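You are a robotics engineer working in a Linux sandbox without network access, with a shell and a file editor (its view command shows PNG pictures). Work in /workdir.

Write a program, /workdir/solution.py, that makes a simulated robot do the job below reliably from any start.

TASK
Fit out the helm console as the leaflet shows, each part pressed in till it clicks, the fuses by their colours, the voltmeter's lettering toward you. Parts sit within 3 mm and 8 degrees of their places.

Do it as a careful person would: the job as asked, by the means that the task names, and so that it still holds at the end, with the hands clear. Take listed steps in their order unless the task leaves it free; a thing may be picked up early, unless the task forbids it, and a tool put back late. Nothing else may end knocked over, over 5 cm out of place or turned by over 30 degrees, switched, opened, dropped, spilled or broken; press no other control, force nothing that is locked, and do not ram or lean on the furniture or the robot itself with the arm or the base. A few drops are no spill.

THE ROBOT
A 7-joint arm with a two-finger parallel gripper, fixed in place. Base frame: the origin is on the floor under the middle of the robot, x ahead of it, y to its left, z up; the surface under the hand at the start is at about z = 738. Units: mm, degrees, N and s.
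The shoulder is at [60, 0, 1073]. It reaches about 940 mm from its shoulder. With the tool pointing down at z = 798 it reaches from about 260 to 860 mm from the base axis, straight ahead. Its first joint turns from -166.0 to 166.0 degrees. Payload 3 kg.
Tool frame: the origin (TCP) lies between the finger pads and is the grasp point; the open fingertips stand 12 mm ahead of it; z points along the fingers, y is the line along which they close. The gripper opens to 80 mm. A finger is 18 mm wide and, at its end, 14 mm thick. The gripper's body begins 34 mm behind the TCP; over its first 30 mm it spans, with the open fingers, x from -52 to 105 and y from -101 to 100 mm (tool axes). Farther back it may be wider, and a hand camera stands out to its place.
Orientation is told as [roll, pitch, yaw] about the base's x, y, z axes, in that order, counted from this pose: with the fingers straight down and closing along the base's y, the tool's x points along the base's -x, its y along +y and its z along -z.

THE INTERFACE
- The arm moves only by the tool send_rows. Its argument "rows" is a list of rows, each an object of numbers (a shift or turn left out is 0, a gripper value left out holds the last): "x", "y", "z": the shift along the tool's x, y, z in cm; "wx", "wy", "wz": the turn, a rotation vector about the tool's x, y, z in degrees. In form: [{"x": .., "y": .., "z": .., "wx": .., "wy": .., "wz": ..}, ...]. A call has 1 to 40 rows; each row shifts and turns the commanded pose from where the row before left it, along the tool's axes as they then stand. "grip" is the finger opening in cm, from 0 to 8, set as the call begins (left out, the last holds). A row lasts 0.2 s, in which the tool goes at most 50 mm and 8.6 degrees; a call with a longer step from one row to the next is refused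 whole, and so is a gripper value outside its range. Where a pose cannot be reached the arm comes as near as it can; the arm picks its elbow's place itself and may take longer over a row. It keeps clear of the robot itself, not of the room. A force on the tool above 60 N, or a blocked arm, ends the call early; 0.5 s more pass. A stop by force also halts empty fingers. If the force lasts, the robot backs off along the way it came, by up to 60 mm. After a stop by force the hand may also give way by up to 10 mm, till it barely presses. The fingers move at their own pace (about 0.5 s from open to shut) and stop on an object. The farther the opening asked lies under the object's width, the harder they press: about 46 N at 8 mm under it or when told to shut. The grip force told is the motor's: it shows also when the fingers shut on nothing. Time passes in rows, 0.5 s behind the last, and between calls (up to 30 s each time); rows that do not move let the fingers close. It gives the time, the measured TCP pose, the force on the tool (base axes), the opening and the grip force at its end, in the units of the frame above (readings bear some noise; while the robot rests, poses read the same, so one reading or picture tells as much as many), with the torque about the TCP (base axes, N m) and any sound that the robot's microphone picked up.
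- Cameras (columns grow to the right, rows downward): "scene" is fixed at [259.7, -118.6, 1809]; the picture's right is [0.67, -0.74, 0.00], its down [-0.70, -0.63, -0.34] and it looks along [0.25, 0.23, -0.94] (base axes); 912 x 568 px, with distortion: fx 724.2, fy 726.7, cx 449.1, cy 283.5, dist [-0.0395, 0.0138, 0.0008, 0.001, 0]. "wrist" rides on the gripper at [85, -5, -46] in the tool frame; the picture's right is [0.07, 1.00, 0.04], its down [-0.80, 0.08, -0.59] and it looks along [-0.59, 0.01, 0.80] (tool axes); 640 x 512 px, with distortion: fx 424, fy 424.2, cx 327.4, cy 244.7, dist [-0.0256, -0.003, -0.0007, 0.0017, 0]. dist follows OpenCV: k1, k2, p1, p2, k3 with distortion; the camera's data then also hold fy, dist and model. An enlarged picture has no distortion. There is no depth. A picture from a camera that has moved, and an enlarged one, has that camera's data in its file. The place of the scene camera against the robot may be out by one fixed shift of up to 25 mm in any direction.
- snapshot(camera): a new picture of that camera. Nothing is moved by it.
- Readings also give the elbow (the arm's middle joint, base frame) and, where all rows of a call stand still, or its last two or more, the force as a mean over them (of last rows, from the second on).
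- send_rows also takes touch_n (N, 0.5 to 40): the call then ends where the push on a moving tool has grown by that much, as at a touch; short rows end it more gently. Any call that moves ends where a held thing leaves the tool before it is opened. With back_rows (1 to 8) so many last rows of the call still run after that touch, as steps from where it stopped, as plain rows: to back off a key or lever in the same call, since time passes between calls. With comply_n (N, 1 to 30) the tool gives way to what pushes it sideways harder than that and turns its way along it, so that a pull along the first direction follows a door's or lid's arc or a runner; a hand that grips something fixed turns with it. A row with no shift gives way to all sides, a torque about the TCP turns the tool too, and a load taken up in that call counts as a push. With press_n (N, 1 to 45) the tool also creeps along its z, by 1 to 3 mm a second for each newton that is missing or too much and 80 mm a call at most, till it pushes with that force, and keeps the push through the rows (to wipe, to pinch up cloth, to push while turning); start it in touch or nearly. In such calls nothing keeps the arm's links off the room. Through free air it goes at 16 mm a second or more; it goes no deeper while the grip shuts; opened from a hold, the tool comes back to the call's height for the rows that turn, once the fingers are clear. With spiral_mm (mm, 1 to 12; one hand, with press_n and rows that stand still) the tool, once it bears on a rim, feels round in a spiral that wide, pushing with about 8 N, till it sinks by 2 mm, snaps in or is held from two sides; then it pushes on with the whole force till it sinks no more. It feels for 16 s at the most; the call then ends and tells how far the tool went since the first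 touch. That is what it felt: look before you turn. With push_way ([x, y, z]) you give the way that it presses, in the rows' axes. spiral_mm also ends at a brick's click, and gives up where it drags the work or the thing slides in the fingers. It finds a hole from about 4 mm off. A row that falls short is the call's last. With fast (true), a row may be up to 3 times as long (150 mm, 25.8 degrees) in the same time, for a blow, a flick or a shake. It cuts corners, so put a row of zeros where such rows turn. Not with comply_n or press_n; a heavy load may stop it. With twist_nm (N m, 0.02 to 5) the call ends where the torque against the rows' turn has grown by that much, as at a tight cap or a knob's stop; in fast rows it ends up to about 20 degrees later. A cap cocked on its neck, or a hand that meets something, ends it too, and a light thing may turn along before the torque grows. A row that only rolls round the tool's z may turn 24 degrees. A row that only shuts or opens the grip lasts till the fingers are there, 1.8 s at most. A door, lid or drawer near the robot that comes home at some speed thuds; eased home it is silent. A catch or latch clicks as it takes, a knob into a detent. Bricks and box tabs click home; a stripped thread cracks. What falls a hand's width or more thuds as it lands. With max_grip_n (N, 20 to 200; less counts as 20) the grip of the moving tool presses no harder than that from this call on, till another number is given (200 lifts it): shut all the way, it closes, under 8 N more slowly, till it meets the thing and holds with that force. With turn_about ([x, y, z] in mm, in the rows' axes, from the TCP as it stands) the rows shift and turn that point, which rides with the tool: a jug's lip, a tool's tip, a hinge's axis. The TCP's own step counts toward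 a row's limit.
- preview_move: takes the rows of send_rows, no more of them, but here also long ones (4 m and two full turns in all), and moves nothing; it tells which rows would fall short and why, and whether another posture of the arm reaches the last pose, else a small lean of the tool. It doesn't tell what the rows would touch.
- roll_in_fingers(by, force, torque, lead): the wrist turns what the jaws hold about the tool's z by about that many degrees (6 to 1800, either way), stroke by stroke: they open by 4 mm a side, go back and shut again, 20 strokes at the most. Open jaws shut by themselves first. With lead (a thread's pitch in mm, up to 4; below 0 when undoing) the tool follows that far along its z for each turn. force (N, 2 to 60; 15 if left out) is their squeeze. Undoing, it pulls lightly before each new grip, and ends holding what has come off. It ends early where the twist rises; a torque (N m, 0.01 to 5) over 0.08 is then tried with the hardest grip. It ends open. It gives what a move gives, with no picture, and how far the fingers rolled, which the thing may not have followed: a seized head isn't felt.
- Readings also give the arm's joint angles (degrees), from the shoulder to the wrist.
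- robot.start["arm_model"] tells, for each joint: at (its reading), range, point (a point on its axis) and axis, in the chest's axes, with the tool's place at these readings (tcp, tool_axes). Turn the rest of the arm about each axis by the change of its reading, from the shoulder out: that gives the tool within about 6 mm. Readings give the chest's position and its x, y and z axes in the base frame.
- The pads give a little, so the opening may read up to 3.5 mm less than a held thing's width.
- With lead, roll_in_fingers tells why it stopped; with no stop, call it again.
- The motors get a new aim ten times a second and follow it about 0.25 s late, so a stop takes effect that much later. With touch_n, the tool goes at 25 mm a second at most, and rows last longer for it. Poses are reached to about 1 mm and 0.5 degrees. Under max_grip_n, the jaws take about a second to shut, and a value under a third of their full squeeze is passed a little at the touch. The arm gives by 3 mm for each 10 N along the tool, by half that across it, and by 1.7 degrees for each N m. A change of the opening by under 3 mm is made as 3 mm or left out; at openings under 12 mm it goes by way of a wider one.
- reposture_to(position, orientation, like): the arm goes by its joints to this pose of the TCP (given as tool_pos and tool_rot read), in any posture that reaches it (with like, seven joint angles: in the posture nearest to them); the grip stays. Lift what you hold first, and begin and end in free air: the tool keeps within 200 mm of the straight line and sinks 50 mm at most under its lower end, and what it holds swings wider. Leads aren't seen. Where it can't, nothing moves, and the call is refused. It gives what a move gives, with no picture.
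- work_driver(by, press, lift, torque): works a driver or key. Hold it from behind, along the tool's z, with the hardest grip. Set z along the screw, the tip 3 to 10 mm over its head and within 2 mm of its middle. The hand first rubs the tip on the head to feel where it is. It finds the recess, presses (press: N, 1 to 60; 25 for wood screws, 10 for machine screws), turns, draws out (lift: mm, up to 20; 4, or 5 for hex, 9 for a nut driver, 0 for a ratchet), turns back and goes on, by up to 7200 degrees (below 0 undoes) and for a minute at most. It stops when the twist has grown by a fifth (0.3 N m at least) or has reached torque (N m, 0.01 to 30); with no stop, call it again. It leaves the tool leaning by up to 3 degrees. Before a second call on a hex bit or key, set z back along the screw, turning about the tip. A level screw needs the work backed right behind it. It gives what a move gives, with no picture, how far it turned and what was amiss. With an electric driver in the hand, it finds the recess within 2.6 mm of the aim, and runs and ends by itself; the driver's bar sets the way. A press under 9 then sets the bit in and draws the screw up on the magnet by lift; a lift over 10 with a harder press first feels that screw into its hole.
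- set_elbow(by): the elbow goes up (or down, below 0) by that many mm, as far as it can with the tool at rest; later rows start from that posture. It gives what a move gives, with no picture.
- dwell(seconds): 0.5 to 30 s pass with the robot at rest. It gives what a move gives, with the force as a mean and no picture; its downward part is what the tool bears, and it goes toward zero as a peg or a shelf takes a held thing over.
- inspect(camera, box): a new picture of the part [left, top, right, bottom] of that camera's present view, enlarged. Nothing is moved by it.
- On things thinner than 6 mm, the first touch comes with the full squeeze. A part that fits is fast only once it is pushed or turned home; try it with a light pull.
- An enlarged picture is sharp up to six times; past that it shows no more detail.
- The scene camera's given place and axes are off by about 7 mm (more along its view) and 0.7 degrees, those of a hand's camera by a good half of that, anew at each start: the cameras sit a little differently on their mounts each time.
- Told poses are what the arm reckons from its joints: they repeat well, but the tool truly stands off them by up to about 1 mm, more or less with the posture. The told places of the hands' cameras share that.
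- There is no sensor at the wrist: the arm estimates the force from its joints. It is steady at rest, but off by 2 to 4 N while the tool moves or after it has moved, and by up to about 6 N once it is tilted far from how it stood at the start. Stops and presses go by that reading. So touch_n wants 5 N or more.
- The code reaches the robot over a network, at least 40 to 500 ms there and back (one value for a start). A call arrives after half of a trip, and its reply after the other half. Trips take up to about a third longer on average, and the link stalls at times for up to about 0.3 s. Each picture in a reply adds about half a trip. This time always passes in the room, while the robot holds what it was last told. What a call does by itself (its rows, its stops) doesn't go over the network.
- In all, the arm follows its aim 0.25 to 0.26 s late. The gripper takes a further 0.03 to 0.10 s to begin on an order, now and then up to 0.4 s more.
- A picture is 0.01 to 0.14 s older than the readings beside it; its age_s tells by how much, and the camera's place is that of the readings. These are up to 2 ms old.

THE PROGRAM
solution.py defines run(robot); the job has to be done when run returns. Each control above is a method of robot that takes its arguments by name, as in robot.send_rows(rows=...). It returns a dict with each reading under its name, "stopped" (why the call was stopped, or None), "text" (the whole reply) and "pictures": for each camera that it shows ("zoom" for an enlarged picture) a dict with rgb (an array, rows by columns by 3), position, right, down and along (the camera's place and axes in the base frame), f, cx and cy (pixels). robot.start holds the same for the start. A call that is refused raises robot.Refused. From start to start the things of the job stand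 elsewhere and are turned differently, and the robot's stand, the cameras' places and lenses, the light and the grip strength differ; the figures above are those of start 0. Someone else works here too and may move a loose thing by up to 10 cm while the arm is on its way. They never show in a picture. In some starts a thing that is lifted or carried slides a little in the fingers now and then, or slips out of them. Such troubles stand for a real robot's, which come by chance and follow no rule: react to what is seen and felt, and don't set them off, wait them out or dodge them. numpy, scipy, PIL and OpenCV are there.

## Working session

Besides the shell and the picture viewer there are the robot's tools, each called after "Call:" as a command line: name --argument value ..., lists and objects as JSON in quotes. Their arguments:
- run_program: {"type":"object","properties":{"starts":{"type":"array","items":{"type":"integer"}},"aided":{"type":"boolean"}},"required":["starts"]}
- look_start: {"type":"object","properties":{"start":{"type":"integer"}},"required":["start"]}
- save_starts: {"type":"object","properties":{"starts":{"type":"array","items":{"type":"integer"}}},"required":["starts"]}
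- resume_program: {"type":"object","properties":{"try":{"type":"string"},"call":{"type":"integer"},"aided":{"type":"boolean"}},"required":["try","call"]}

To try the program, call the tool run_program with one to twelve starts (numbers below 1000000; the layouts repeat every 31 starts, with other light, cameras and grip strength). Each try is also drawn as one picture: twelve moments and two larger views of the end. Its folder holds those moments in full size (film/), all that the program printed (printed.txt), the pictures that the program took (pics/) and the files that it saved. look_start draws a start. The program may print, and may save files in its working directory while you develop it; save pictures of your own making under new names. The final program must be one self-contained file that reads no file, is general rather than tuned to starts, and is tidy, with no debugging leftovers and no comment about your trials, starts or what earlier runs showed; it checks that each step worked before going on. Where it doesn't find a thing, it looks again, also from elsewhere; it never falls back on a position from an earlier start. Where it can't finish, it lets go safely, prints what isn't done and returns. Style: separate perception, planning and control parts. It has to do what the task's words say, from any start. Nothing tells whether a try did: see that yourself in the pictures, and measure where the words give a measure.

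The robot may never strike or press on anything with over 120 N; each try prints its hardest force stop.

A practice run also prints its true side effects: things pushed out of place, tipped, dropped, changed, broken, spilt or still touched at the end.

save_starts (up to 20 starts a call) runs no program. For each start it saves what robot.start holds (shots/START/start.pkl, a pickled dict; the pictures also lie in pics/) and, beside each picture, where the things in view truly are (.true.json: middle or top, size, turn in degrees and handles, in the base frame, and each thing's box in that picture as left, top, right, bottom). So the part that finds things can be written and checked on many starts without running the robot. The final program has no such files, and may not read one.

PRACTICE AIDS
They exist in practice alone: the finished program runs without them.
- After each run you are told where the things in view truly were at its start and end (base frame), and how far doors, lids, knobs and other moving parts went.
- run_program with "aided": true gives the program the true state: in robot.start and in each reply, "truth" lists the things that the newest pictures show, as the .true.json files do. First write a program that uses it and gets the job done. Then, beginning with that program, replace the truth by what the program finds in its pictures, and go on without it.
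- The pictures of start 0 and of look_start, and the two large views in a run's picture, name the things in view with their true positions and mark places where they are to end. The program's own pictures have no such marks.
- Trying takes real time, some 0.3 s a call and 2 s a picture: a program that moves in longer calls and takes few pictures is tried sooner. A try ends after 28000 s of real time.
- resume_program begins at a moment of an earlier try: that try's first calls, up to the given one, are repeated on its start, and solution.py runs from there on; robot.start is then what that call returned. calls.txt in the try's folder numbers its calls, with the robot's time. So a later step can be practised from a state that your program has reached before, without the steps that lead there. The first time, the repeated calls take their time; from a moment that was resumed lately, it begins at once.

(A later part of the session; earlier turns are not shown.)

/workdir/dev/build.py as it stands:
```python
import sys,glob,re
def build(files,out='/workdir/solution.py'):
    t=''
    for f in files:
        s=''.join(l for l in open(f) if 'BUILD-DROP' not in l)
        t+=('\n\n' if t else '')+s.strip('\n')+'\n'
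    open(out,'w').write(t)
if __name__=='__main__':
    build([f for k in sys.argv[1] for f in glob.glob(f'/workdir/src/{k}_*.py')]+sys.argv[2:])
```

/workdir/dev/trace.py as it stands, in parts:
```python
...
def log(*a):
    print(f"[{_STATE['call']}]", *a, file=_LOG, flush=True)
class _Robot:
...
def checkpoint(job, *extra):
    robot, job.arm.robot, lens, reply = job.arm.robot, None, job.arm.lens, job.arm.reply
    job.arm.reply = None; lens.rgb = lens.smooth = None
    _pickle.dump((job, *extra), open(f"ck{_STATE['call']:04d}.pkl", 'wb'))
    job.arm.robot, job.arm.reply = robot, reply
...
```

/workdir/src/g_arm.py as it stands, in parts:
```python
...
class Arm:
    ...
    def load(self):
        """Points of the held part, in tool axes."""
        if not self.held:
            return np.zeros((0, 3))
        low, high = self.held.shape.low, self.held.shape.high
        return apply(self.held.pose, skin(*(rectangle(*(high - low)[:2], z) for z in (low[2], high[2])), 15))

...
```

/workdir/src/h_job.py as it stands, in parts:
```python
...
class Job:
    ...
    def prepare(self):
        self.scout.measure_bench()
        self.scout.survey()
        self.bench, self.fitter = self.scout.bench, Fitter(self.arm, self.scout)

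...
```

View /workdir/start0/pics/000_scene.png

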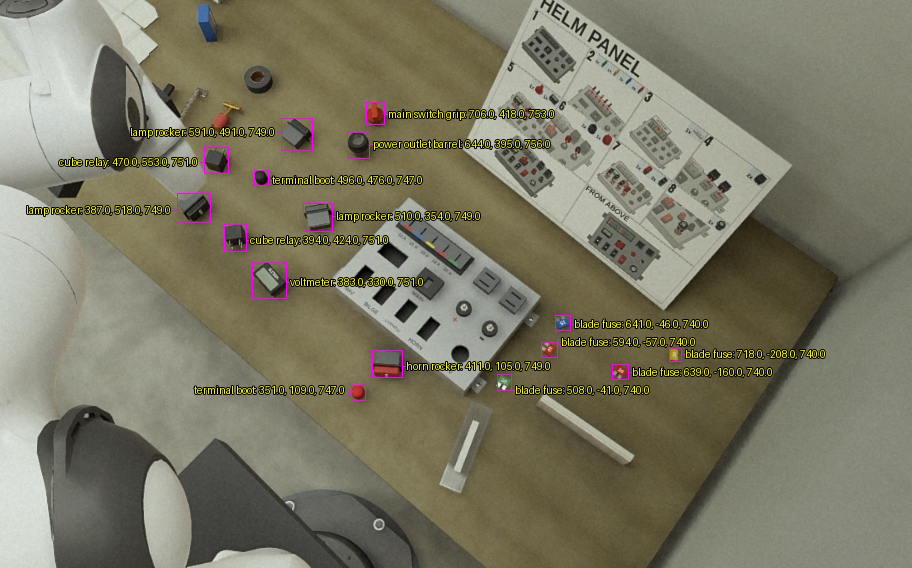

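```bash
cd /workdir && ls shots/11 shots/11/* && python3 -c "
import json,glob
for f in glob.glob('shots/11/**/*scene.true.json',recursive=True):
    d=json.load(open(f))
    for t in (d if isinstance(d,list) else d.get('things',d)): print(t)
" | cut -c1-260; ls runs/017_start3 | head -20; cat runs/017_start3/printed.txt | head
```

```text
shots/11/start.pkl

shots/11:
pics
start.pkl

shots/11/pics:
000_scene.json
000_scene.png
000_scene.true.json
000_wrist.json
000_wrist.png
000_wrist.true.json
{'name': 'lamp rocker', 'centre': [600.0, 493.0, 760.0], 'size': [25.0, 46.0, 39.0], 'yaw': 89.0, 'tilt': 84, 'foot_top_z': [746.0, 775.0], 'box': [400, 159, 427, 186]}
{'name': 'lamp rocker', 'centre': [208.0, 576.0, 760.0], 'size': [25.0, 46.0, 39.0], 'yaw': -31.0, 'tilt': 84, 'foot_top_z': [746.0, 775.0], 'box': [244, 292, 272, 320]}
{'name': 'lamp rocker', 'centre': [172.0, 519.0, 760.0], 'size': [25.0, 46.0, 39.0], 'yaw': 157.0, 'tilt': 84, 'foot_top_z': [746.0, 775.0], 'box': [256, 323, 284, 351]}
{'name': 'horn rocker', 'centre': [304.0, 322.0, 760.0], 'size': [25.0, 46.0, 39.0], 'yaw': -143.0, 'tilt': 84, 'foot_top_z': [746.0, 775.0], 'box': [382, 330, 398, 351]}
{'name': 'voltmeter', 'centre': [279.0, 618.0, 763.0], 'size': [50.0, 31.0, 29.0], 'yaw': -54.0, 'tilt': 0, 'foot_top_z': [748.0, 777.0], 'box': [249, 254, 277, 273]}
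{'name': 'power outlet barrel', 'centre': [393.0, 721.0, 768.0], 'size': [37.0, 37.0, 40.0], 'yaw': 170.0, 'tilt': 0, 'foot_top_z': [748.0, 788.0], 'box': [248, 178, 268, 199]}
{'name': 'main switch grip', 'centre': [760.0, 374.0, 764.0], 'size': [32.0, 32.0, 32.0], 'yaw': -65.0, 'tilt': 0, 'foot_top_z': [748.0, 780.0], 'box': [500, 131, 515, 150]}
{'name': 'cube relay', 'centre': [196.0, 438.0, 762.0], 'size': [28.0, 28.0, 35.0], 'yaw': -15.0, 'tilt': 90, 'foot_top_z': [748.0, 776.0], 'box': [298, 342, 323, 364]}
{'name': 'cube relay', 'centre': [566.0, 66.0, 762.0], 'size': [28.0, 28.0, 35.0], 'yaw': -163.0, 'tilt': 90, 'foot_top_z': [748.0, 776.0], 'box': [578, 292, 597, 315]}
{'name': 'terminal boot', 'centre': [380.0, 586.0, 758.0], 'size': [21.0, 21.0, 20.0], 'yaw': 152.0, 'tilt': 0, 'foot_top_z': [748.0, 768.0], 'box': [303, 228, 315, 240]}
{'name': 'terminal boot', 'centre': [518.0, 518.0, 758.0], 'size': [21.0, 21.0, 20.0], 'yaw': -30.0, 'tilt': 0, 'foot_top_z': [748.0, 768.0], 'box': [374, 191, 384, 199]}
{'name': 'blade fuse', 'centre': [704.0, 120.0, 751.0], 'size': [5.0, 19.0, 19.0], 'yaw': 78.0, 'tilt': 87, 'foot_top_z': [748.0, 754.0], 'box': [593, 228, 606, 241]}
{'name': 'blade fuse', 'centre': [437.0, 155.0, 751.0], 'size': [5.0, 19.0, 19.0], 'yaw': 6.0, 'tilt': 87, 'foot_top_z': [748.0, 754.0], 'box': [502, 333, 514, 341]}
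{'name': 'blade fuse', 'centre': [808.0, 88.0, 751.0], 'size': [5.0, 19.0, 19.0], 'yaw': 13.0, 'tilt': 87, 'foot_top_z': [748.0, 754.0], 'box': [634, 197, 645, 209]}
{'name': 'blade fuse', 'centre': [520.0, 213.0, 751.0], 'size': [5.0, 19.0, 19.0], 'yaw': -161.0, 'tilt': 87, 'foot_top_z': [748.0, 754.0]}
{'name': 'blade fuse', 'centre': [606.0, 183.0, 751.0], 'size': [5.0, 19.0, 19.0], 'yaw': 138.0, 'tilt': 87, 'foot_top_z': [748.0, 754.0]}
calls.txt
ck0060.pkl
ck0082.pkl
ck0096.pkl
ck0100.pkl
ck0123.pkl
ck0136.pkl
ck0169.pkl
ck0183.pkl
ck0203.pkl
ck0216.pkl
ck0250.pkl
ck0257.pkl
ck0277.pkl
ck0281.pkl
ck0293.pkl
ck0311.pkl
ck0324.pkl
ck0337.pkl
ck0352.pkl
green fuse the arm stopped on its way: the held thing left the tool; the commanded pose is now the measured one
no plan green fuse
yellow fuse the part has moved
blue fuse there is no room for the hand
blue fuse no clear way was found
red boot the grasp missed
red boot the grasp missed
red boot the grasp missed
black boot the grasp missed
black boot the grasp missed
```

```bash
cd /workdir && dev/lg 017 60 135; sed -n 80,100p runs/017_start3/calls.txt | cut -c1-200
```

```text
[60] PLAN green fuse [299.9 -151.8 -36.6] up [-1. -0. 0.] (False, 'w', 18, 'lean', 3, 3, 'cost', ([2.2, 0.2, 0.3]), 'proud', 0.0) 2.0 s
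[60] BEGIN take
[61] send {'grip': 3.03} [444.7 -270.6 1045.] F [0.9 1.5 -0.9] gap 29.8 
[62] repo [360.8 -232.1 810.4] F [2. -0.1 1.] gap 29.8 
[64] CONFIRM fuse True [-0.2 0.4 0. 0. -0. 0.2]
[65] send {'grip': 3.03} [360.9 -232.1 810.5] F [2.1 -0.2 1.1] gap 29.8 
[66] send {'touch_n': 8} [360.8 -231.8 773.5] F [0.8 -0.2 1.9] gap 29.8 
[67] send {'touch_n': 7} [361.5 -232.1 748.3] F [0.2 -1.4 1.4] gap 29.8 
[68] CONFIRM fuse True [0.2 0.3 0. 0. -0. 0.4]
[69] send {'touch_n': 6} [361.5 -231.9 745.2] F [-0.4 -0.5 0.6] gap 29.8 @ 6: touch 
[70] send {'grip': 0.0} [361.4 -232.4 745.1] F [0.2 -0.4 -0.3] gap 17.0 
[71] INHAND [-0.3 0.6 -0.1 0. -1.6 -0.2] origin [0.2 0.8 0.1] 0.97
[72] send [361.2 -232.4 755.2] F [0.2 -0.3 -2.1] gap 17.0 
[73] send [360.9 -231.1 810.7] F [0. 0.6 -0.9] gap 17.0 
[73] END take None
[73] BEGIN set_down
[74] repo [360.3 -230.1 855.4] F [0.4 0.1 -0.8] gap 17.0 
[75] repo [550.9 141.1 830.6] F [-1.4 1.7 -0.3] gap 17.0 
[76] repo [287.1 590.1 810.7] F [1.1 -0.4 0.5] gap 17.0 
[78] INHAND [0. 0.3 0.2 0.2 0.1 -0.] origin [0.2 0. -0.2] 0.98
[79] send [285.4 589.9 755.6] F [-0.7 1.4 0.1] gap 17.0 
[80] send {'touch_n': 6} [285.9 589.7 744.7] F [-0.9 0.5 2.3] gap 17.0 @ 10: touch 
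[80] ADD green fuse [-527. -198. -36.7] 1.8 [-1. 0. 0.]
[81] send {'grip': 3.03} [285.8 589.9 744.9] F [0. -1.8 4.3] gap 30.2 
[82] send [287.7 590.2 809.5] F [-1.2 1.3 -1.1] gap 30.0 
[82] END set_down None
[82] PLAN green fuse [-527. -198. -36.7] up [-1. 0. 0.] (True, 'w', 18, 'lean', 52, 35, 'cost', ([3. , 0.2, 2.6]), 'proud', 2.8) 0.3 s
[82] BEGIN take
[83] send {'grip': 3.0} [287.5 590.5 809.2] F [-1.4 1.2 -1.3] gap 30.0 
[84] repo [256.4 572.2 774.8] F [-0.7 0.8 -0.7] gap 30.0 
[85] repo [246.5 590.7 805.8] F [-1.3 -1.6 -1.3] gap 30.0 
[87] CONFIRM fuse True [-0.5 0.7 -0. -0. 0. -0.3]
[88] send {'grip': 3.0} [246.7 590.6 805.6] F [-1.3 -1.6 -1.5] gap 30.0 
[89] send {'touch_n': 8} [264.5 592.4 772.6] F [-2.8 -0.6 2.1] gap 30.0 
[90] send {'touch_n': 7} [275.5 591.9 750.1] F [-2.6 0.7 0.7] gap 30.0 
[91] CONFIRM fuse True [0. 0. -0. 0. 0. -0.2]
[92] send {'touch_n': 6} [275. 592.2 746.1] F [-2.7 0.3 1.] gap 30.0 @ 8: touch 
[93] send {'grip': 0.0} [275.6 591.5 746.2] F [-2.1 1. -0.1] gap 17.4 
[94] INHAND [1.2 0.5 -0.8 -0. 1.1 -0.1] origin [0.3 -0.5 1.6] 0.98
[95] send [274.9 591.7 755.8] F [-1.5 0.1 -1.4] gap 17.4 
[96] send [246.3 592.1 805.8] F [-1.2 -1. -1.] gap 17.4 
[96] END take None
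[96] BEGIN insert
[97] repo [513.2 212.6 821.6] F [1.9 -8.3 0.] gap 0.0 the held thing left the tool 
[97] SETBACK the arm stopped on its way: the held thing left the tool; the commanded pose is now the measured one
[98] send {'grip': 6.0} [509.2 220.7 821.1] F [-0.9 -0.4 -1.2] gap 59.8 
[99] repo [272.2 637.8 1045.7] F [-0.7 -0.9 -1.] gap 59.8 
[100] PLAN red fuse [281.9 -194.4 -36.6] up [-1. 0. 0.] (False, 'w', 18, 'lean', 10, 10, 'cost', ([0.3, 0.2, 0.]), 'proud', 0.0) 2.6 s
[100] BEGIN take
[101] send {'grip': 3.0} [272.7 637.3 1044.7] F [-1.3 -1.3 -0.3] gap 29.8 
[102] repo [620. 178.3 902.7] F [-0.9 -0.4 -1.1] gap 29.8 
[103] repo [319.5 -221. 810.2] F [-0.2 0.8 -0.8] gap 29.8 
[105] CONFIRM fuse True [-1.1 -0. 0. 0. 0. -0.]
[106] send {'grip': 3.0} [319.5 -220.9 810.2] F [-0.4 1. -0.8] gap 29.8 
[107] send {'touch_n': 8} [318.4 -217.3 774.] F [-0.6 -0.1 -0.6] gap 29.8 
[108] send {'touch_n': 7} [317.8 -215.1 748.2] F [0.4 0.6 1.2] gap 29.8 
[109] CONFIRM fuse True [-0.1 0.7 0. 0. -0. -0.6]
[110] send {'touch_n': 6} [317.3 -214.7 745.2] F [-0.9 1.8 0.1] gap 29.8 @ 7: touch 
[111] send {'grip': 0.0} [317.4 -214.7 745.2] F [-0.9 1.6 -0.8] gap 17.4 
[112] INHAND [0. -0.3 -0.4 -0.1 1.6 0.] origin [0.3 -0.4 0.5] 0.8
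[113] send [317.7 -214.5 755.] F [-0.6 0.9 -2.] gap 17.4 
[114] send [318.4 -219.6 810.2] F [-0.4 0.7 -1.5] gap 17.4 
[114] END take None
[114] BEGIN set_down
[115] repo [535.1 122.2 831.8] F [0.8 -0.2 -0.9] gap 17.4 
[116] repo [283.9 576.6 856.2] F [-0.7 -0.4 -0.2] gap 17.4 
[117] repo [289.2 591.2 810.4] F [-0.6 -1.3 0.1] gap 17.4 
[119] INHAND [0.3 0.6 -0.2 -0.1 -0.2 0.2] origin [0.3 -0.7 0.1] 0.87
[120] send [282.6 591.6 755.4] F [-0.7 1.1 0.8] gap 17.4 
[121] send {'touch_n': 6} [282.6 591.6 745.4] F [-0.4 0. 1.2] gap 17.4 @ 11: touch 
[121] ADD red fuse [-527. -198. -36.7] 1.74 [-1. 0. 0.]
[122] send {'grip': 3.0} [282.5 591.6 745.5] F [-0.6 -0.4 0.7] gap 30.4 
[123] send [289.1 591.2 809.5] F [-0.3 0.1 -1.4] gap 30.4 
[123] END set_down None
[123] PLAN red fuse [-527. -198. -36.7] up [-1. 0. 0.] (True, 'w', 18, 'lean', 52, 35, 'cost', ([3. , 0.2, 2.6]), 'proud', 2.8) 0.2 s
[123] BEGIN take
[124] send {'grip': 3.0} [289.3 591.5 809.6] F [-0.3 0.1 -1.1] gap 30.4 
[125] repo [247.2 591.2 805.8] F [-0.8 -0.1 0.] gap 30.4 
[127] CONFIRM fuse True [-0.9 0.6 -0. 0. 0. -0.1]
[128] send {'grip': 3.0} [247.3 591.3 805.7] F [-0.8 -0.4 -0.3] gap 30.4 
[129] send {'touch_n': 8} [263.7 591.9 772.7] F [-1.2 0.2 1.3] gap 30.4 
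[130] send {'touch_n': 7} [274.6 591.6 750.2] F [-2.5 1.3 1.6] gap 30.4 
[131] CONFIRM fuse True [-0.3 -0.1 -0. 0. 0. -0.1]
[132] send {'touch_n': 6} [274.7 591.8 746.3] F [-2.8 0.5 2.7] gap 30.4 @ 7: touch 
[133] send {'grip': 0.0} [274.7 591.8 746.3] F [-2.4 0.7 2.3] gap 17.4 
[134] INHAND [-0.6 0.3 0.1 -0.2 -0.6 -0.] origin [-0.4 -0.3 -0.7] 0.95
[135] send [274.6 591.9 755.8] F [-2.2 0.1 -1.9] gap 17.4 
80 88.6 s send_rows
81 90.5 s send_rows
82 91.9 s send_rows
83 93.1 s send_rows
84 95.7 s reposture_to
85 98.1 s reposture_to
86 98.2 s snapshot
87 98.5 s inspect
88 99.6 s send_rows
89 101.7 s send_rows
90 104.1 s send_rows
91 104.2 s inspect
92 106.4 s send_rows
93 107.6 s send_rows
94 107.6 s inspect
95 108.7 s send_rows
96 110.0 s send_rows
97 113.1 s reposture_to
98 114.5 s send_rows
99 117.9 s reposture_to
100 118.0 s snapshot
```

```bash
cd /workdir && cat > /tmp/exp.py <<'EOT'
def run(robot):
    job = Job(_Robot(robot))
    job.prepare()
    checkpoint(job)
    seats = [s for st in job.bench.steps for s in st]
    import collections
    need = collections.Counter(str(s) for s in seats)
    have = collections.Counter(f'{t.colour} {t.kind.name}' for t in job.bench.loose if t.kind)
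    print('missing', dict(need - have), 'extra', dict(have - need))
    log('cpu', _time.process_time())
EOT
python3 dev/build.py abcdefgh dev/trace.py /tmp/exp.py
```

```text
(no output)
```

Call:
run_program --starts '[124,125,126,127,128,129,130,131,132,133,134,135]'

```text
start 124: the program ran to its end; ended at 71 s after 62 calls; force stops 0; side effects: none; picture: runs/020_start124/film.png
truly, at the start (base frame, mm): lamp rocker middle [387.0, 518.0, 749.0], turned 90.0 degrees; lamp rocker middle [510.0, 354.0, 749.0], turned -127.0 degrees; lamp rocker middle [591.0, 491.0, 749.0], turned -177.0 degrees; horn rocker middle [411.0, 105.0, 749.0], turned 39.0 degrees; voltmeter middle [383.0, 330.0, 751.0], turned 85.0 degrees; power outlet barrel middle [644.0, 395.0, 756.0], turned 62.0 degrees; main switch grip middle [706.0, 418.0, 753.0], turned 139.0 degrees; cube relay middle [394.0, 424.0, 751.0], turned -128.0 degrees; cube relay middle [470.0, 553.0, 751.0], turned 26.0 degrees; terminal boot middle [351.0, 109.0, 747.0], turned 36.0 degrees; terminal boot middle [496.0, 476.0, 747.0], turned 157.0 degrees; blade fuse middle [640.0, -160.0, 740.0], turned 180.0 degrees; blade fuse middle [641.0, -45.0, 740.0], turned 64.0 degrees; blade fuse middle [720.0, -210.0, 740.0], turned -55.0 degrees; blade fuse middle [594.0, -55.0, 740.0], turned 96.0 degrees; blade fuse middle [507.0, -41.0, 740.0], turned -167.0 degrees
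truly, at the end (base frame, mm): lamp rocker middle [387.0, 518.0, 749.0], turned 90.0 degrees; lamp rocker middle [510.0, 354.0, 749.0], turned -127.0 degrees; lamp rocker middle [591.0, 491.0, 749.0], turned -177.0 degrees; horn rocker middle [411.0, 105.0, 749.0], turned 39.0 degrees; voltmeter middle [383.0, 330.0, 751.0], turned 85.0 degrees; power outlet barrel middle [644.0, 395.0, 756.0], turned 62.0 degrees; main switch grip middle [706.0, 418.0, 753.0], turned 139.0 degrees; cube relay middle [394.0, 424.0, 751.0], turned -128.0 degrees; cube relay middle [470.0, 553.0, 751.0], turned 26.0 degrees; terminal boot middle [351.0, 109.0, 747.0], turned 36.0 degrees; terminal boot middle [496.0, 476.0, 747.0], turned 157.0 degrees; blade fuse middle [640.0, -160.0, 740.0], turned 180.0 degrees; blade fuse middle [641.0, -45.0, 740.0], turned 64.0 degrees; blade fuse middle [720.0, -210.0, 740.0], turned -55.0 degrees; blade fuse middle [594.0, -55.0, 740.0], turned 96.0 degrees; blade fuse middle [507.0, -41.0, 740.0], turned -167.0 degrees
missing {} extra {'white fuse card': 1}

start 125: the program ran to its end; ended at 76 s after 62 calls; force stops 0; side effects: none; picture: runs/020_start125/film.png
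truly, at the start (base frame, mm): lamp rocker middle [729.0, 152.0, 758.0], turned 160.0 degrees; lamp rocker middle [655.0, 73.0, 758.0], turned -46.0 degrees; lamp rocker middle [748.0, 323.0, 758.0], turned -45.0 degrees; horn rocker middle [540.0, 154.0, 758.0], turned -40.0 degrees; voltmeter middle [467.0, 275.0, 761.0], turned -173.0 degrees; power outlet barrel middle [609.0, 326.0, 766.0], turned 67.0 degrees; main switch grip middle [416.0, -332.0, 762.0], turned -88.0 degrees; cube relay middle [679.0, 169.0, 760.0], turned -86.0 degrees; cube relay middle [697.0, 271.0, 760.0], turned -125.0 degrees; terminal boot middle [699.0, -310.0, 756.0], turned 128.0 degrees; terminal boot middle [442.0, -104.0, 756.0], turned 168.0 degrees; blade fuse middle [499.0, -393.0, 748.0], turned 130.0 degrees; blade fuse middle [703.0, -375.0, 748.0], turned -91.0 degrees; blade fuse middle [413.0, -424.0, 748.0], turned 1.0 degrees; blade fuse middle [541.0, -292.0, 748.0], turned 26.0 degrees; blade fuse middle [639.0, -351.0, 748.0], turned -119.0 degrees
truly, at the end (base frame, mm): lamp rocker middle [729.0, 152.0, 758.0], turned 160.0 degrees; lamp rocker middle [655.0, 73.0, 758.0], turned -46.0 degrees; lamp rocker middle [748.0, 323.0, 758.0], turned -45.0 degrees; horn rocker middle [540.0, 154.0, 758.0], turned -40.0 degrees; voltmeter middle [467.0, 275.0, 761.0], turned -173.0 degrees; power outlet barrel middle [609.0, 326.0, 766.0], turned 67.0 degrees; main switch grip middle [416.0, -332.0, 762.0], turned -88.0 degrees; cube relay middle [679.0, 169.0, 760.0], turned -86.0 degrees; cube relay middle [697.0, 271.0, 760.0], turned -125.0 degrees; terminal boot middle [699.0, -310.0, 756.0], turned 128.0 degrees; terminal boot middle [442.0, -104.0,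 756.0], turned 168.0 degrees; blade fuse middle [499.0, -393.0, 748.0], turned 130.0 degrees; blade fuse middle [703.0, -375.0, 748.0], turned -91.0 degrees; blade fuse middle [413.0, -424.0, 748.0], turned 1.0 degrees; blade fuse middle [541.0, -292.0, 748.0], turned 26.0 degrees; blade fuse middle [639.0, -351.0, 748.0], turned -119.0 degrees
missing {} extra {'white fuse card': 1}

start 126: the program ran to its end; ended at 90 s after 66 calls; force stops 0; side effects: none; picture: runs/020_start126/film.png
truly, at the start (base frame, mm): lamp rocker middle [325.0, 828.0, 761.0], turned -163.0 degrees; lamp rocker middle [176.0, 618.0, 761.0], turned -84.0 degrees; lamp rocker middle [18.0, 600.0, 761.0], turned -91.0 degrees; horn rocker middle [331.0, 718.0, 761.0], turned -171.0 degrees; voltmeter middle [120.0, 531.0, 763.0], turned 24.0 degrees; power outlet barrel middle [256.0, 687.0, 769.0], turned -166.0 degrees; main switch grip middle [290.0, 343.0, 765.0], turned -133.0 degrees; cube relay middle [173.0, 402.0, 763.0], turned -71.0 degrees; cube relay middle [217.0, 568.0, 763.0], turned 108.0 degrees; terminal boot middle [327.0, 226.0, 759.0], turned 173.0 degrees; terminal boot middle [399.0, 201.0, 759.0], turned 93.0 degrees; blade fuse middle [435.0, 242.0, 751.0], turned -45.0 degrees; blade fuse middle [612.0, 358.0, 751.0], turned 14.0 degrees; blade fuse middle [609.0, 90.0, 751.0], turned -78.0 degrees; blade fuse middle [527.0, 288.0, 751.0], turned 1.0 degrees; blade fuse middle [569.0, 152.0, 751.0], turned 149.0 degrees
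truly, at the end (base frame, mm): lamp rocker middle [325.0, 828.0, 761.0], turned -163.0 degrees; lamp rocker middle [176.0, 618.0, 761.0], turned -84.0 degrees; lamp rocker middle [18.0, 600.0, 761.0], turned -91.0 degrees; horn rocker middle [331.0, 718.0, 761.0], turned -171.0 degrees; voltmeter middle [120.0, 531.0, 763.0], turned 24.0 degrees; power outlet barrel middle [256.0, 687.0, 769.0], turned -166.0 degrees; cube relay middle [173.0, 402.0, 763.0], turned -71.0 degrees; cube relay middle [217.0, 568.0, 763.0], turned 108.0 degrees; terminal boot middle [327.0, 226.0, 759.0], turned 173.0 degrees; terminal boot middle [399.0, 201.0, 759.0], turned 93.0 degrees; blade fuse middle [435.0, 242.0, 751.0], turned -45.0 degrees; blade fuse middle [612.0, 358.0, 751.0], turned 14.0 degrees; blade fuse middle [609.0, 90.0, 751.0], turned -78.0 degrees; blade fuse middle [527.0, 288.0, 751.0], turned 1.0 degrees; blade fuse middle [569.0, 152.0, 751.0], turned 149.0 degrees; fuse cover middle [733.0, 349.0, 763.0], turned 121.0 degrees
missing {} extra {'white fuse card': 1}

start 127: the program ran to its end; ended at 69 s after 61 calls; force stops 0; side effects: none; picture: runs/020_start127/film.png
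truly, at the start (base frame, mm): lamp rocker middle [689.0, 454.0, 743.0], turned -47.0 degrees; lamp rocker middle [381.0, 273.0, 743.0], turned -98.0 degrees; lamp rocker middle [639.0, 329.0, 743.0], turned -122.0 degrees; horn rocker middle [333.0, 455.0, 743.0], turned -176.0 degrees; voltmeter middle [416.0, -222.0, 746.0], turned 132.0 degrees; power outlet barrel middle [627.0, 191.0, 751.0], turned -150.0 degrees; main switch grip middle [589.0, 489.0, 747.0], turned 82.0 degrees; cube relay middle [479.0, 365.0, 745.0], turned 90.0 degrees; cube relay middle [396.0, 356.0, 745.0], turned 13.0 degrees; terminal boot middle [534.0, 391.0, 741.0], turned 104.0 degrees; terminal boot middle [446.0, -115.0, 741.0], turned 78.0 degrees; blade fuse middle [317.0, -218.0, 734.0], turned -78.0 degrees; blade fuse middle [490.0, -102.0, 734.0], turned -146.0 degrees; blade fuse middle [569.0, -279.0, 734.0], turned 77.0 degrees; blade fuse middle [496.0, -201.0, 746.0], turned 88.0 degrees; blade fuse middle [360.0, -234.0, 734.0], turned 118.0 degrees
truly, at the end (base frame, mm): lamp rocker middle [689.0, 454.0, 743.0], turned -47.0 degrees; lamp rocker middle [381.0, 273.0, 743.0], turned -98.0 degrees; lamp rocker middle [639.0, 329.0, 743.0], turned -122.0 degrees; horn rocker middle [333.0, 455.0, 743.0], turned -176.0 degrees; voltmeter middle [416.0, -222.0, 746.0], turned 132.0 degrees; power outlet barrel middle [627.0, 191.0, 751.0], turned -150.0 degrees; main switch grip middle [589.0, 489.0, 747.0], turned 82.0 degrees; cube relay middle [479.0, 365.0, 745.0], turned 90.0 degrees; cube relay middle [396.0, 356.0, 745.0], turned 13.0 degrees; terminal boot middle [534.0, 391.0, 741.0], turned 104.0 degrees; terminal boot middle [446.0, -115.0, 741.0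], turned 78.0 degrees; blade fuse middle [317.0, -218.0, 734.0], turned -78.0 degrees; blade fuse middle [490.0, -102.0, 734.0], turned -146.0 degrees; blade fuse middle [569.0, -279.0, 734.0], turned 77.0 degrees; blade fuse middle [496.0, -201.0, 746.0], turned 88.0 degrees; blade fuse middle [360.0, -234.0, 734.0], turned 118.0 degrees
missing {} extra {'white fuse card': 1}

start 128: the program ran to its end; ended at 72 s after 62 calls; force stops 0; side effects: none; picture: runs/020_start128/film.png
truly, at the start (base frame, mm): lamp rocker middle [489.0, 198.0, 754.0], turned -140.0 degrees; lamp rocker middle [517.0, 426.0, 754.0], turned -96.0 degrees; lamp rocker middle [602.0, 372.0, 754.0], turned -133.0 degrees; horn rocker middle [877.0, 339.0, 754.0], turned -123.0 degrees; voltmeter middle [709.0, -352.0, 757.0], turned 85.0 degrees; power outlet barrel middle [764.0, 247.0, 762.0], turned -39.0 degrees; main switch grip middle [452.0, 470.0, 758.0], turned 78.0 degrees; cube relay middle [461.0, 268.0, 756.0], turned 155.0 degrees; cube relay middle [532.0, -133.0, 756.0], turned -23.0 degrees; terminal boot middle [667.0, 386.0, 752.0], turned 175.0 degrees; terminal boot middle [767.0, 399.0, 752.0], turned -140.0 degrees; blade fuse middle [753.0, -277.0, 744.0], turned 101.0 degrees; blade fuse middle [720.0, -159.0, 744.0], turned 7.0 degrees; blade fuse middle [519.0, -186.0, 744.0], turned 95.0 degrees; blade fuse middle [786.0, -165.0, 744.0], turned 134.0 degrees; blade fuse middle [810.0, -217.0, 744.0], turned 170.0 degrees
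truly, at the end (base frame, mm): lamp rocker middle [489.0, 198.0, 754.0], turned -140.0 degrees; lamp rocker middle [517.0, 426.0, 754.0], turned -96.0 degrees; lamp rocker middle [602.0, 372.0, 754.0], turned -133.0 degrees; horn rocker middle [877.0, 339.0, 754.0], turned -123.0 degrees; voltmeter middle [709.0, -352.0, 757.0], turned 85.0 degrees; power outlet barrel middle [764.0, 247.0, 762.0], turned -39.0 degrees; main switch grip middle [452.0, 470.0, 758.0], turned 78.0 degrees; cube relay middle [461.0, 268.0, 756.0], turned 155.0 degrees; cube relay middle [532.0, -133.0, 756.0], turned -23.0 degrees; terminal boot middle [667.0, 386.0, 752.0], turned 175.0 degrees; terminal boot middle [767.0, 399.0, 752.0], turned -140.0 degrees; blade fuse middle [753.0, -277.0, 744.0], turned 101.0 degrees; blade fuse middle [720.0, -159.0, 744.0], turned 7.0 degrees; blade fuse middle [519.0, -186.0, 744.0], turned 95.0 degrees; blade fuse middle [786.0, -165.0, 744.0], turned 134.0 degrees; blade fuse middle [810.0, -217.0, 744.0], turned 170.0 degrees
missing {} extra {'white fuse card': 2}

start 129: the program ran to its end; ended at 72 s after 62 calls; force stops 0; side effects: none; picture: runs/020_start129/film.png
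truly, at the start (base frame, mm): lamp rocker middle [588.0, 415.0, 760.0], turned -128.0 degrees; lamp rocker middle [776.0, 180.0, 760.0], turned -118.0 degrees; lamp rocker middle [642.0, 312.0, 760.0], turned 119.0 degrees; horn rocker middle [804.0, -311.0, 760.0], turned 96.0 degrees; voltmeter middle [633.0, 235.0, 763.0], turned 9.0 degrees; power outlet barrel middle [491.0, 275.0, 768.0], turned 153.0 degrees; main switch grip middle [810.0, 239.0, 764.0], turned -74.0 degrees; cube relay middle [481.0, 196.0, 762.0], turned 19.0 degrees; cube relay middle [644.0, 498.0, 762.0], turned 85.0 degrees; terminal boot middle [761.0, 418.0, 759.0], turned -69.0 degrees; terminal boot middle [791.0, -203.0, 759.0], turned 11.0 degrees; blade fuse middle [718.0, -286.0, 763.0], turned 83.0 degrees; blade fuse middle [788.0, -100.0, 751.0], turned -108.0 degrees; blade fuse middle [605.0, -294.0, 751.0], turned -29.0 degrees; blade fuse middle [734.0, -139.0, 751.0], turned -28.0 degrees; blade fuse middle [525.0, -106.0, 751.0], turned -154.0 degrees
truly, at the end (base frame, mm): lamp rocker middle [588.0, 415.0, 760.0], turned -128.0 degrees; lamp rocker middle [776.0, 180.0, 760.0], turned -118.0 degrees; lamp rocker middle [642.0, 312.0, 760.0], turned 119.0 degrees; horn rocker middle [804.0, -311.0, 760.0], turned 96.0 degrees; voltmeter middle [633.0, 235.0, 763.0], turned 9.0 degrees; power outlet barrel middle [491.0, 275.0, 768.0], turned 153.0 degrees; main switch grip middle [810.0, 239.0, 764.0], turned -74.0 degrees; cube relay middle [481.0, 196.0, 762.0], turned 19.0 degrees; cube relay middle [644.0, 498.0, 762.0], turned 85.0 degrees; terminal boot middle [761.0, 418.0, 759.0], turned -69.0 degrees; terminal boot middle [791.0, -203.0, 759.0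], turned 11.0 degrees; blade fuse middle [718.0, -286.0, 763.0], turned 83.0 degrees; blade fuse middle [788.0, -100.0, 751.0], turned -108.0 degrees; blade fuse middle [605.0, -294.0, 751.0], turned -29.0 degrees; blade fuse middle [734.0, -139.0, 751.0], turned -28.0 degrees; blade fuse middle [525.0, -106.0, 751.0], turned -154.0 degrees
missing {'red fuse': 1} extra {'white fuse card': 1}

start 130: the program ran to its end; ended at 85 s after 61 calls; force stops 0; side effects: none; picture: runs/020_start130/film.png
truly, at the start (base frame, mm): lamp rocker middle [354.0, 743.0, 745.0], turned 153.0 degrees; lamp rocker middle [340.0, 634.0, 745.0], turned 135.0 degrees; lamp rocker middle [299.0, 327.0, 745.0], turned 43.0 degrees; horn rocker middle [505.0, 574.0, 745.0], turned -76.0 degrees; voltmeter middle [426.0, 640.0, 748.0], turned -99.0 degrees; power outlet barrel middle [408.0, 811.0, 754.0], turned -58.0 degrees; main switch grip middle [484.0, 137.0, 749.0], turned -127.0 degrees; cube relay middle [155.0, 625.0, 747.0], turned -150.0 degrees; cube relay middle [213.0, 375.0, 747.0], turned -164.0 degrees; terminal boot middle [728.0, 18.0, 743.0], turned -67.0 degrees; terminal boot middle [585.0, 476.0, 743.0], turned 87.0 degrees; blade fuse middle [731.0, 215.0, 735.0], turned -52.0 degrees; blade fuse middle [695.0, 318.0, 735.0], turned -81.0 degrees; blade fuse middle [612.0, 57.0, 735.0], turned 81.0 degrees; blade fuse middle [558.0, 92.0, 735.0], turned -26.0 degrees; fuse cover middle [818.0, 218.0, 747.0], turned -140.0 degrees
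truly, at the end (base frame, mm): lamp rocker middle [354.0, 743.0, 745.0], turned 153.0 degrees; lamp rocker middle [340.0, 634.0, 745.0], turned 135.0 degrees; lamp rocker middle [299.0, 327.0, 745.0], turned 43.0 degrees; horn rocker middle [505.0, 574.0, 745.0], turned -76.0 degrees; voltmeter middle [426.0, 640.0, 748.0], turned -99.0 degrees; power outlet barrel middle [408.0, 811.0, 754.0], turned -58.0 degrees; main switch grip middle [484.0, 137.0, 749.0], turned -127.0 degrees; cube relay middle [155.0, 625.0, 747.0], turned -150.0 degrees; cube relay middle [213.0, 375.0, 747.0], turned -164.0 degrees; terminal boot middle [728.0, 18.0, 743.0], turned -67.0 degrees; terminal boot middle [585.0, 476.0, 743.0], turned 87.0 degrees; blade fuse middle [731.0, 215.0, 735.0], turned -52.0 degrees; blade fuse middle [695.0, 318.0, 735.0], turned -81.0 degrees; blade fuse middle [612.0, 57.0, 735.0], turned 81.0 degrees; blade fuse middle [581.0, 233.0, 735.0], turned 93.0 degrees; blade fuse middle [558.0, 92.0, 735.0], turned -26.0 degrees
missing {} extra {'white fuse card': 1}

start 131: the program ran to its end; ended at 57 s after 61 calls; force stops 0; side effects: none; picture: runs/020_start131/film.png
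truly, at the start (base frame, mm): lamp rocker middle [-14.0, 629.0, 747.0], turned -42.0 degrees; lamp rocker middle [363.0, 662.0, 747.0], turned -18.0 degrees; lamp rocker middle [570.0, 145.0, 747.0], turned -33.0 degrees; horn rocker middle [45.0, 815.0, 747.0], turned 73.0 degrees; voltmeter middle [184.0, 692.0, 750.0], turned 21.0 degrees; power outlet barrel middle [71.0, 731.0, 756.0], turned 61.0 degrees; main switch grip middle [284.0, 694.0, 752.0], turned -60.0 degrees; cube relay middle [162.0, 755.0, 750.0], turned -163.0 degrees; cube relay middle [190.0, 608.0, 750.0], turned 46.0 degrees; terminal boot middle [553.0, 264.0, 746.0], turned 154.0 degrees; blade fuse middle [510.0, 224.0, 738.0], turned -91.0 degrees; blade fuse middle [300.0, 274.0, 738.0], turned -78.0 degrees; blade fuse middle [450.0, 313.0, 738.0], turned -176.0 degrees; blade fuse middle [621.0, 380.0, 738.0], turned -67.0 degrees; blade fuse middle [378.0, 186.0, 738.0], turned -135.0 degrees; fuse cover middle [691.0, 485.0, 750.0], turned -94.0 degrees
truly, at the end (base frame, mm): lamp rocker middle [-14.0, 629.0, 747.0], turned -42.0 degrees; lamp rocker middle [363.0, 662.0, 747.0], turned -18.0 degrees; lamp rocker middle [570.0, 145.0, 747.0], turned -33.0 degrees; horn rocker middle [45.0, 815.0, 747.0], turned 73.0 degrees; voltmeter middle [184.0, 692.0, 750.0], turned 21.0 degrees; power outlet barrel middle [71.0, 731.0, 756.0], turned 61.0 degrees; main switch grip middle [284.0, 694.0, 752.0], turned -60.0 degrees; cube relay middle [162.0, 755.0, 750.0], turned -163.0 degrees; cube relay middle [190.0, 608.0, 750.0], turned 46.0 degrees; terminal boot middle [553.0, 264.0, 746.0], turned 154.0 degrees; terminal boot middle [139.0, 483.0, 746.0], turned 42.0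 degrees; blade fuse middle [510.0, 224.0, 738.0], turned -91.0 degrees; blade fuse middle [300.0, 274.0, 738.0], turned -78.0 degrees; blade fuse middle [450.0, 313.0, 738.0], turned -176.0 degrees; blade fuse middle [621.0, 380.0, 738.0], turned -67.0 degrees; blade fuse middle [378.0, 186.0, 738.0], turned -135.0 degrees
missing {} extra {'white fuse card': 1}

start 132: the program ran to its end; ended at 66 s after 61 calls; force stops 0; side effects: none; picture: runs/020_start132/film.png
truly, at the start (base frame, mm): lamp rocker middle [479.0, 562.0, 747.0], turned 174.0 degrees; lamp rocker middle [330.0, 779.0, 747.0], turned 25.0 degrees; lamp rocker middle [288.0, 667.0, 747.0], turned -28.0 degrees; horn rocker middle [345.0, 529.0, 747.0], turned -53.0 degrees; voltmeter middle [465.0, 684.0, 749.0], turned 80.0 degrees; power outlet barrel middle [259.0, 601.0, 755.0], turned -21.0 degrees; main switch grip middle [538.0, 728.0, 751.0], turned -167.0 degrees; cube relay middle [297.0, 474.0, 749.0], turned -122.0 degrees; cube relay middle [559.0, 618.0, 749.0], turned -102.0 degrees; terminal boot middle [874.0, 253.0, 745.0], turned -107.0 degrees; terminal boot middle [486.0, 238.0, 745.0], turned -19.0 degrees; blade fuse middle [810.0, 211.0, 737.0], turned -81.0 degrees; blade fuse middle [558.0, 208.0, 737.0], turned 155.0 degrees; blade fuse middle [724.0, 92.0, 737.0], turned 86.0 degrees; blade fuse middle [793.0, 311.0, 737.0], turned 43.0 degrees; blade fuse middle [652.0, 167.0, 737.0], turned 170.0 degrees
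truly, at the end (base frame, mm): lamp rocker middle [479.0, 562.0, 747.0], turned 174.0 degrees; lamp rocker middle [330.0, 779.0, 747.0], turned 25.0 degrees; lamp rocker middle [288.0, 667.0, 747.0], turned -28.0 degrees; horn rocker middle [345.0, 529.0, 747.0], turned -53.0 degrees; voltmeter middle [465.0, 684.0, 749.0], turned 80.0 degrees; power outlet barrel middle [259.0, 601.0, 755.0], turned -21.0 degrees; main switch grip middle [538.0, 728.0, 751.0], turned -167.0 degrees; cube relay middle [297.0, 474.0, 749.0], turned -122.0 degrees; cube relay middle [559.0, 618.0, 749.0], turned -102.0 degrees; terminal boot middle [874.0, 253.0, 745.0], turned -107.0 degrees; terminal boot middle [486.0, 238.0, 745.0], turned -19.0 degrees; blade fuse middle [810.0, 211.0, 737.0], turned -81.0 degrees; blade fuse middle [558.0, 208.0, 737.0], turned 155.0 degrees; blade fuse middle [724.0, 92.0, 737.0], turned 86.0 degrees; blade fuse middle [793.0, 311.0, 737.0], turned 43.0 degrees; blade fuse middle [652.0, 167.0, 737.0], turned 170.0 degrees
missing {} extra {'white fuse card': 1}

start 133: the program ran to its end; ended at 61 s after 60 calls; force stops 0; side effects: none; picture: runs/020_start133/film.png
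truly, at the start (base frame, mm): lamp rocker middle [668.0, 315.0, 744.0], turned -93.0 degrees; lamp rocker middle [397.0, 207.0, 744.0], turned -48.0 degrees; lamp rocker middle [671.0, 406.0, 744.0], turned -177.0 degrees; horn rocker middle [509.0, -407.0, 744.0], turned -57.0 degrees; voltmeter middle [718.0, 183.0, 747.0], turned -26.0 degrees; power outlet barrel middle [457.0, 270.0, 753.0], turned -82.0 degrees; main switch grip middle [842.0, 253.0, 749.0], turned 6.0 degrees; cube relay middle [417.0, -125.0, 747.0], turned 106.0 degrees; cube relay middle [404.0, -10.0, 747.0], turned -55.0 degrees; terminal boot middle [550.0, 294.0, 742.0], turned -133.0 degrees; terminal boot middle [732.0, 321.0, 742.0], turned -19.0 degrees; blade fuse middle [367.0, -300.0, 734.0], turned -31.0 degrees; blade fuse middle [433.0, -187.0, 734.0], turned 2.0 degrees; blade fuse middle [382.0, -347.0, 734.0], turned -73.0 degrees; blade fuse middle [715.0, -186.0, 734.0], turned 56.0 degrees; blade fuse middle [570.0, -326.0, 734.0], turned -177.0 degrees
truly, at the end (base frame, mm): lamp rocker middle [668.0, 315.0, 744.0], turned -93.0 degrees; lamp rocker middle [397.0, 207.0, 744.0], turned -48.0 degrees; lamp rocker middle [671.0, 406.0, 744.0], turned -177.0 degrees; horn rocker middle [509.0, -407.0, 744.0], turned -57.0 degrees; voltmeter middle [718.0, 183.0, 747.0], turned -26.0 degrees; power outlet barrel middle [457.0, 270.0, 753.0], turned -82.0 degrees; main switch grip middle [842.0, 253.0, 749.0], turned 6.0 degrees; cube relay middle [417.0, -125.0, 747.0], turned 106.0 degrees; cube relay middle [404.0, -10.0, 747.0], turned -55.0 degrees; terminal boot middle [550.0, 294.0, 742.0], turned -133.0 degrees; terminal boot middle [732.0, 321.0, 742.0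], turned -19.0 degrees; blade fuse middle [367.0, -300.0, 734.0], turned -31.0 degrees; blade fuse middle [433.0, -187.0, 734.0], turned 2.0 degrees; blade fuse middle [382.0, -347.0, 734.0], turned -73.0 degrees; blade fuse middle [715.0, -186.0, 734.0], turned 56.0 degrees; blade fuse middle [570.0, -326.0, 734.0], turned -177.0 degrees
missing {} extra {'white fuse card': 1}

start 134: the program ran to its end; ended at 75 s after 61 calls; force stops 0; side effects: none; picture: runs/020_start134/film.png
truly, at the start (base frame, mm): lamp rocker middle [651.0, 318.0, 749.0], turned -96.0 degrees; lamp rocker middle [28.0, 668.0, 749.0], turned -131.0 degrees; lamp rocker middle [213.0, 463.0, 749.0], turned 126.0 degrees; horn rocker middle [138.0, 562.0, 749.0], turned 173.0 degrees; voltmeter middle [206.0, 780.0, 752.0], turned 139.0 degrees; power outlet barrel middle [257.0, 599.0, 757.0], turned 71.0 degrees; main switch grip middle [504.0, 251.0, 753.0], turned 84.0 degrees; cube relay middle [302.0, 697.0, 751.0], turned -70.0 degrees; cube relay middle [196.0, 720.0, 751.0], turned 113.0 degrees; terminal boot middle [330.0, 651.0, 747.0], turned -5.0 degrees; terminal boot middle [129.0, 655.0, 747.0], turned 172.0 degrees; blade fuse middle [742.0, 312.0, 740.0], turned 88.0 degrees; blade fuse middle [602.0, 340.0, 740.0], turned 118.0 degrees; blade fuse middle [490.0, 118.0, 740.0], turned -175.0 degrees; blade fuse middle [377.0, 212.0, 740.0], turned -64.0 degrees; blade fuse middle [559.0, 211.0, 740.0], turned -108.0 degrees
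truly, at the end (base frame, mm): lamp rocker middle [651.0, 318.0, 749.0], turned -96.0 degrees; lamp rocker middle [28.0, 668.0, 749.0], turned -131.0 degrees; lamp rocker middle [213.0, 463.0, 749.0], turned 126.0 degrees; horn rocker middle [138.0, 562.0, 749.0], turned 173.0 degrees; voltmeter middle [206.0, 780.0, 752.0], turned 139.0 degrees; power outlet barrel middle [257.0, 599.0, 757.0], turned 71.0 degrees; main switch grip middle [504.0, 251.0, 753.0], turned 84.0 degrees; cube relay middle [302.0, 697.0, 751.0], turned -70.0 degrees; cube relay middle [196.0, 720.0, 751.0], turned 113.0 degrees; terminal boot middle [330.0, 651.0, 747.0], turned -5.0 degrees; terminal boot middle [129.0, 655.0, 747.0], turned 172.0 degrees; blade fuse middle [742.0, 312.0, 740.0], turned 88.0 degrees; blade fuse middle [602.0, 340.0, 740.0], turned 118.0 degrees; blade fuse middle [490.0, 118.0, 740.0], turned -175.0 degrees; blade fuse middle [377.0, 212.0, 740.0], turned -64.0 degrees; blade fuse middle [559.0, 211.0, 740.0], turned -108.0 degrees
missing {} extra {'white fuse card': 1}

start 135: the program ran to its end; ended at 70 s after 63 calls; force stops 0; side effects: none; picture: runs/020_start135/film.png
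truly, at the start (base frame, mm): lamp rocker middle [599.0, 493.0, 760.0], turned 90.0 degrees; lamp rocker middle [208.0, 576.0, 760.0], turned -31.0 degrees; lamp rocker middle [172.0, 519.0, 760.0], turned 157.0 degrees; horn rocker middle [304.0, 322.0, 760.0], turned -143.0 degrees; voltmeter middle [279.0, 618.0, 763.0], turned -54.0 degrees; power outlet barrel middle [393.0, 721.0, 768.0], turned 170.0 degrees; main switch grip middle [760.0, 375.0, 764.0], turned -65.0 degrees; cube relay middle [196.0, 438.0, 762.0], turned -15.0 degrees; cube relay middle [566.0, 67.0, 762.0], turned -163.0 degrees; terminal boot middle [380.0, 587.0, 758.0], turned 152.0 degrees; terminal boot middle [518.0, 518.0, 758.0], turned -30.0 degrees; blade fuse middle [704.0, 121.0, 751.0], turned 78.0 degrees; blade fuse middle [441.0, 156.0, 751.0], turned 6.0 degrees; blade fuse middle [809.0, 89.0, 751.0], turned 13.0 degrees; blade fuse middle [519.0, 213.0, 751.0], turned -161.0 degrees; blade fuse middle [604.0, 185.0, 751.0], turned 138.0 degrees
truly, at the end (base frame, mm): lamp rocker middle [599.0, 493.0, 760.0], turned 90.0 degrees; lamp rocker middle [208.0, 576.0, 760.0], turned -31.0 degrees; lamp rocker middle [172.0, 519.0, 760.0], turned 157.0 degrees; horn rocker middle [304.0, 322.0, 760.0], turned -143.0 degrees; voltmeter middle [279.0, 618.0, 763.0], turned -54.0 degrees; power outlet barrel middle [393.0, 721.0, 768.0], turned 170.0 degrees; main switch grip middle [760.0, 375.0, 764.0], turned -65.0 degrees; cube relay middle [196.0, 438.0, 762.0], turned -15.0 degrees; cube relay middle [566.0, 67.0, 762.0], turned -163.0 degrees; terminal boot middle [380.0, 587.0, 758.0], turned 152.0 degrees; terminal boot middle [518.0, 518.0, 758.0], turned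 -30.0 degrees; blade fuse middle [704.0, 121.0, 751.0], turned 78.0 degrees; blade fuse middle [441.0, 156.0, 751.0], turned 6.0 degrees; blade fuse middle [809.0, 89.0, 751.0], turned 13.0 degrees; blade fuse middle [519.0, 213.0, 751.0], turned -161.0 degrees; blade fuse middle [604.0, 185.0, 751.0], turned 138.0 degrees
missing {} extra {'white fuse card': 1}
```

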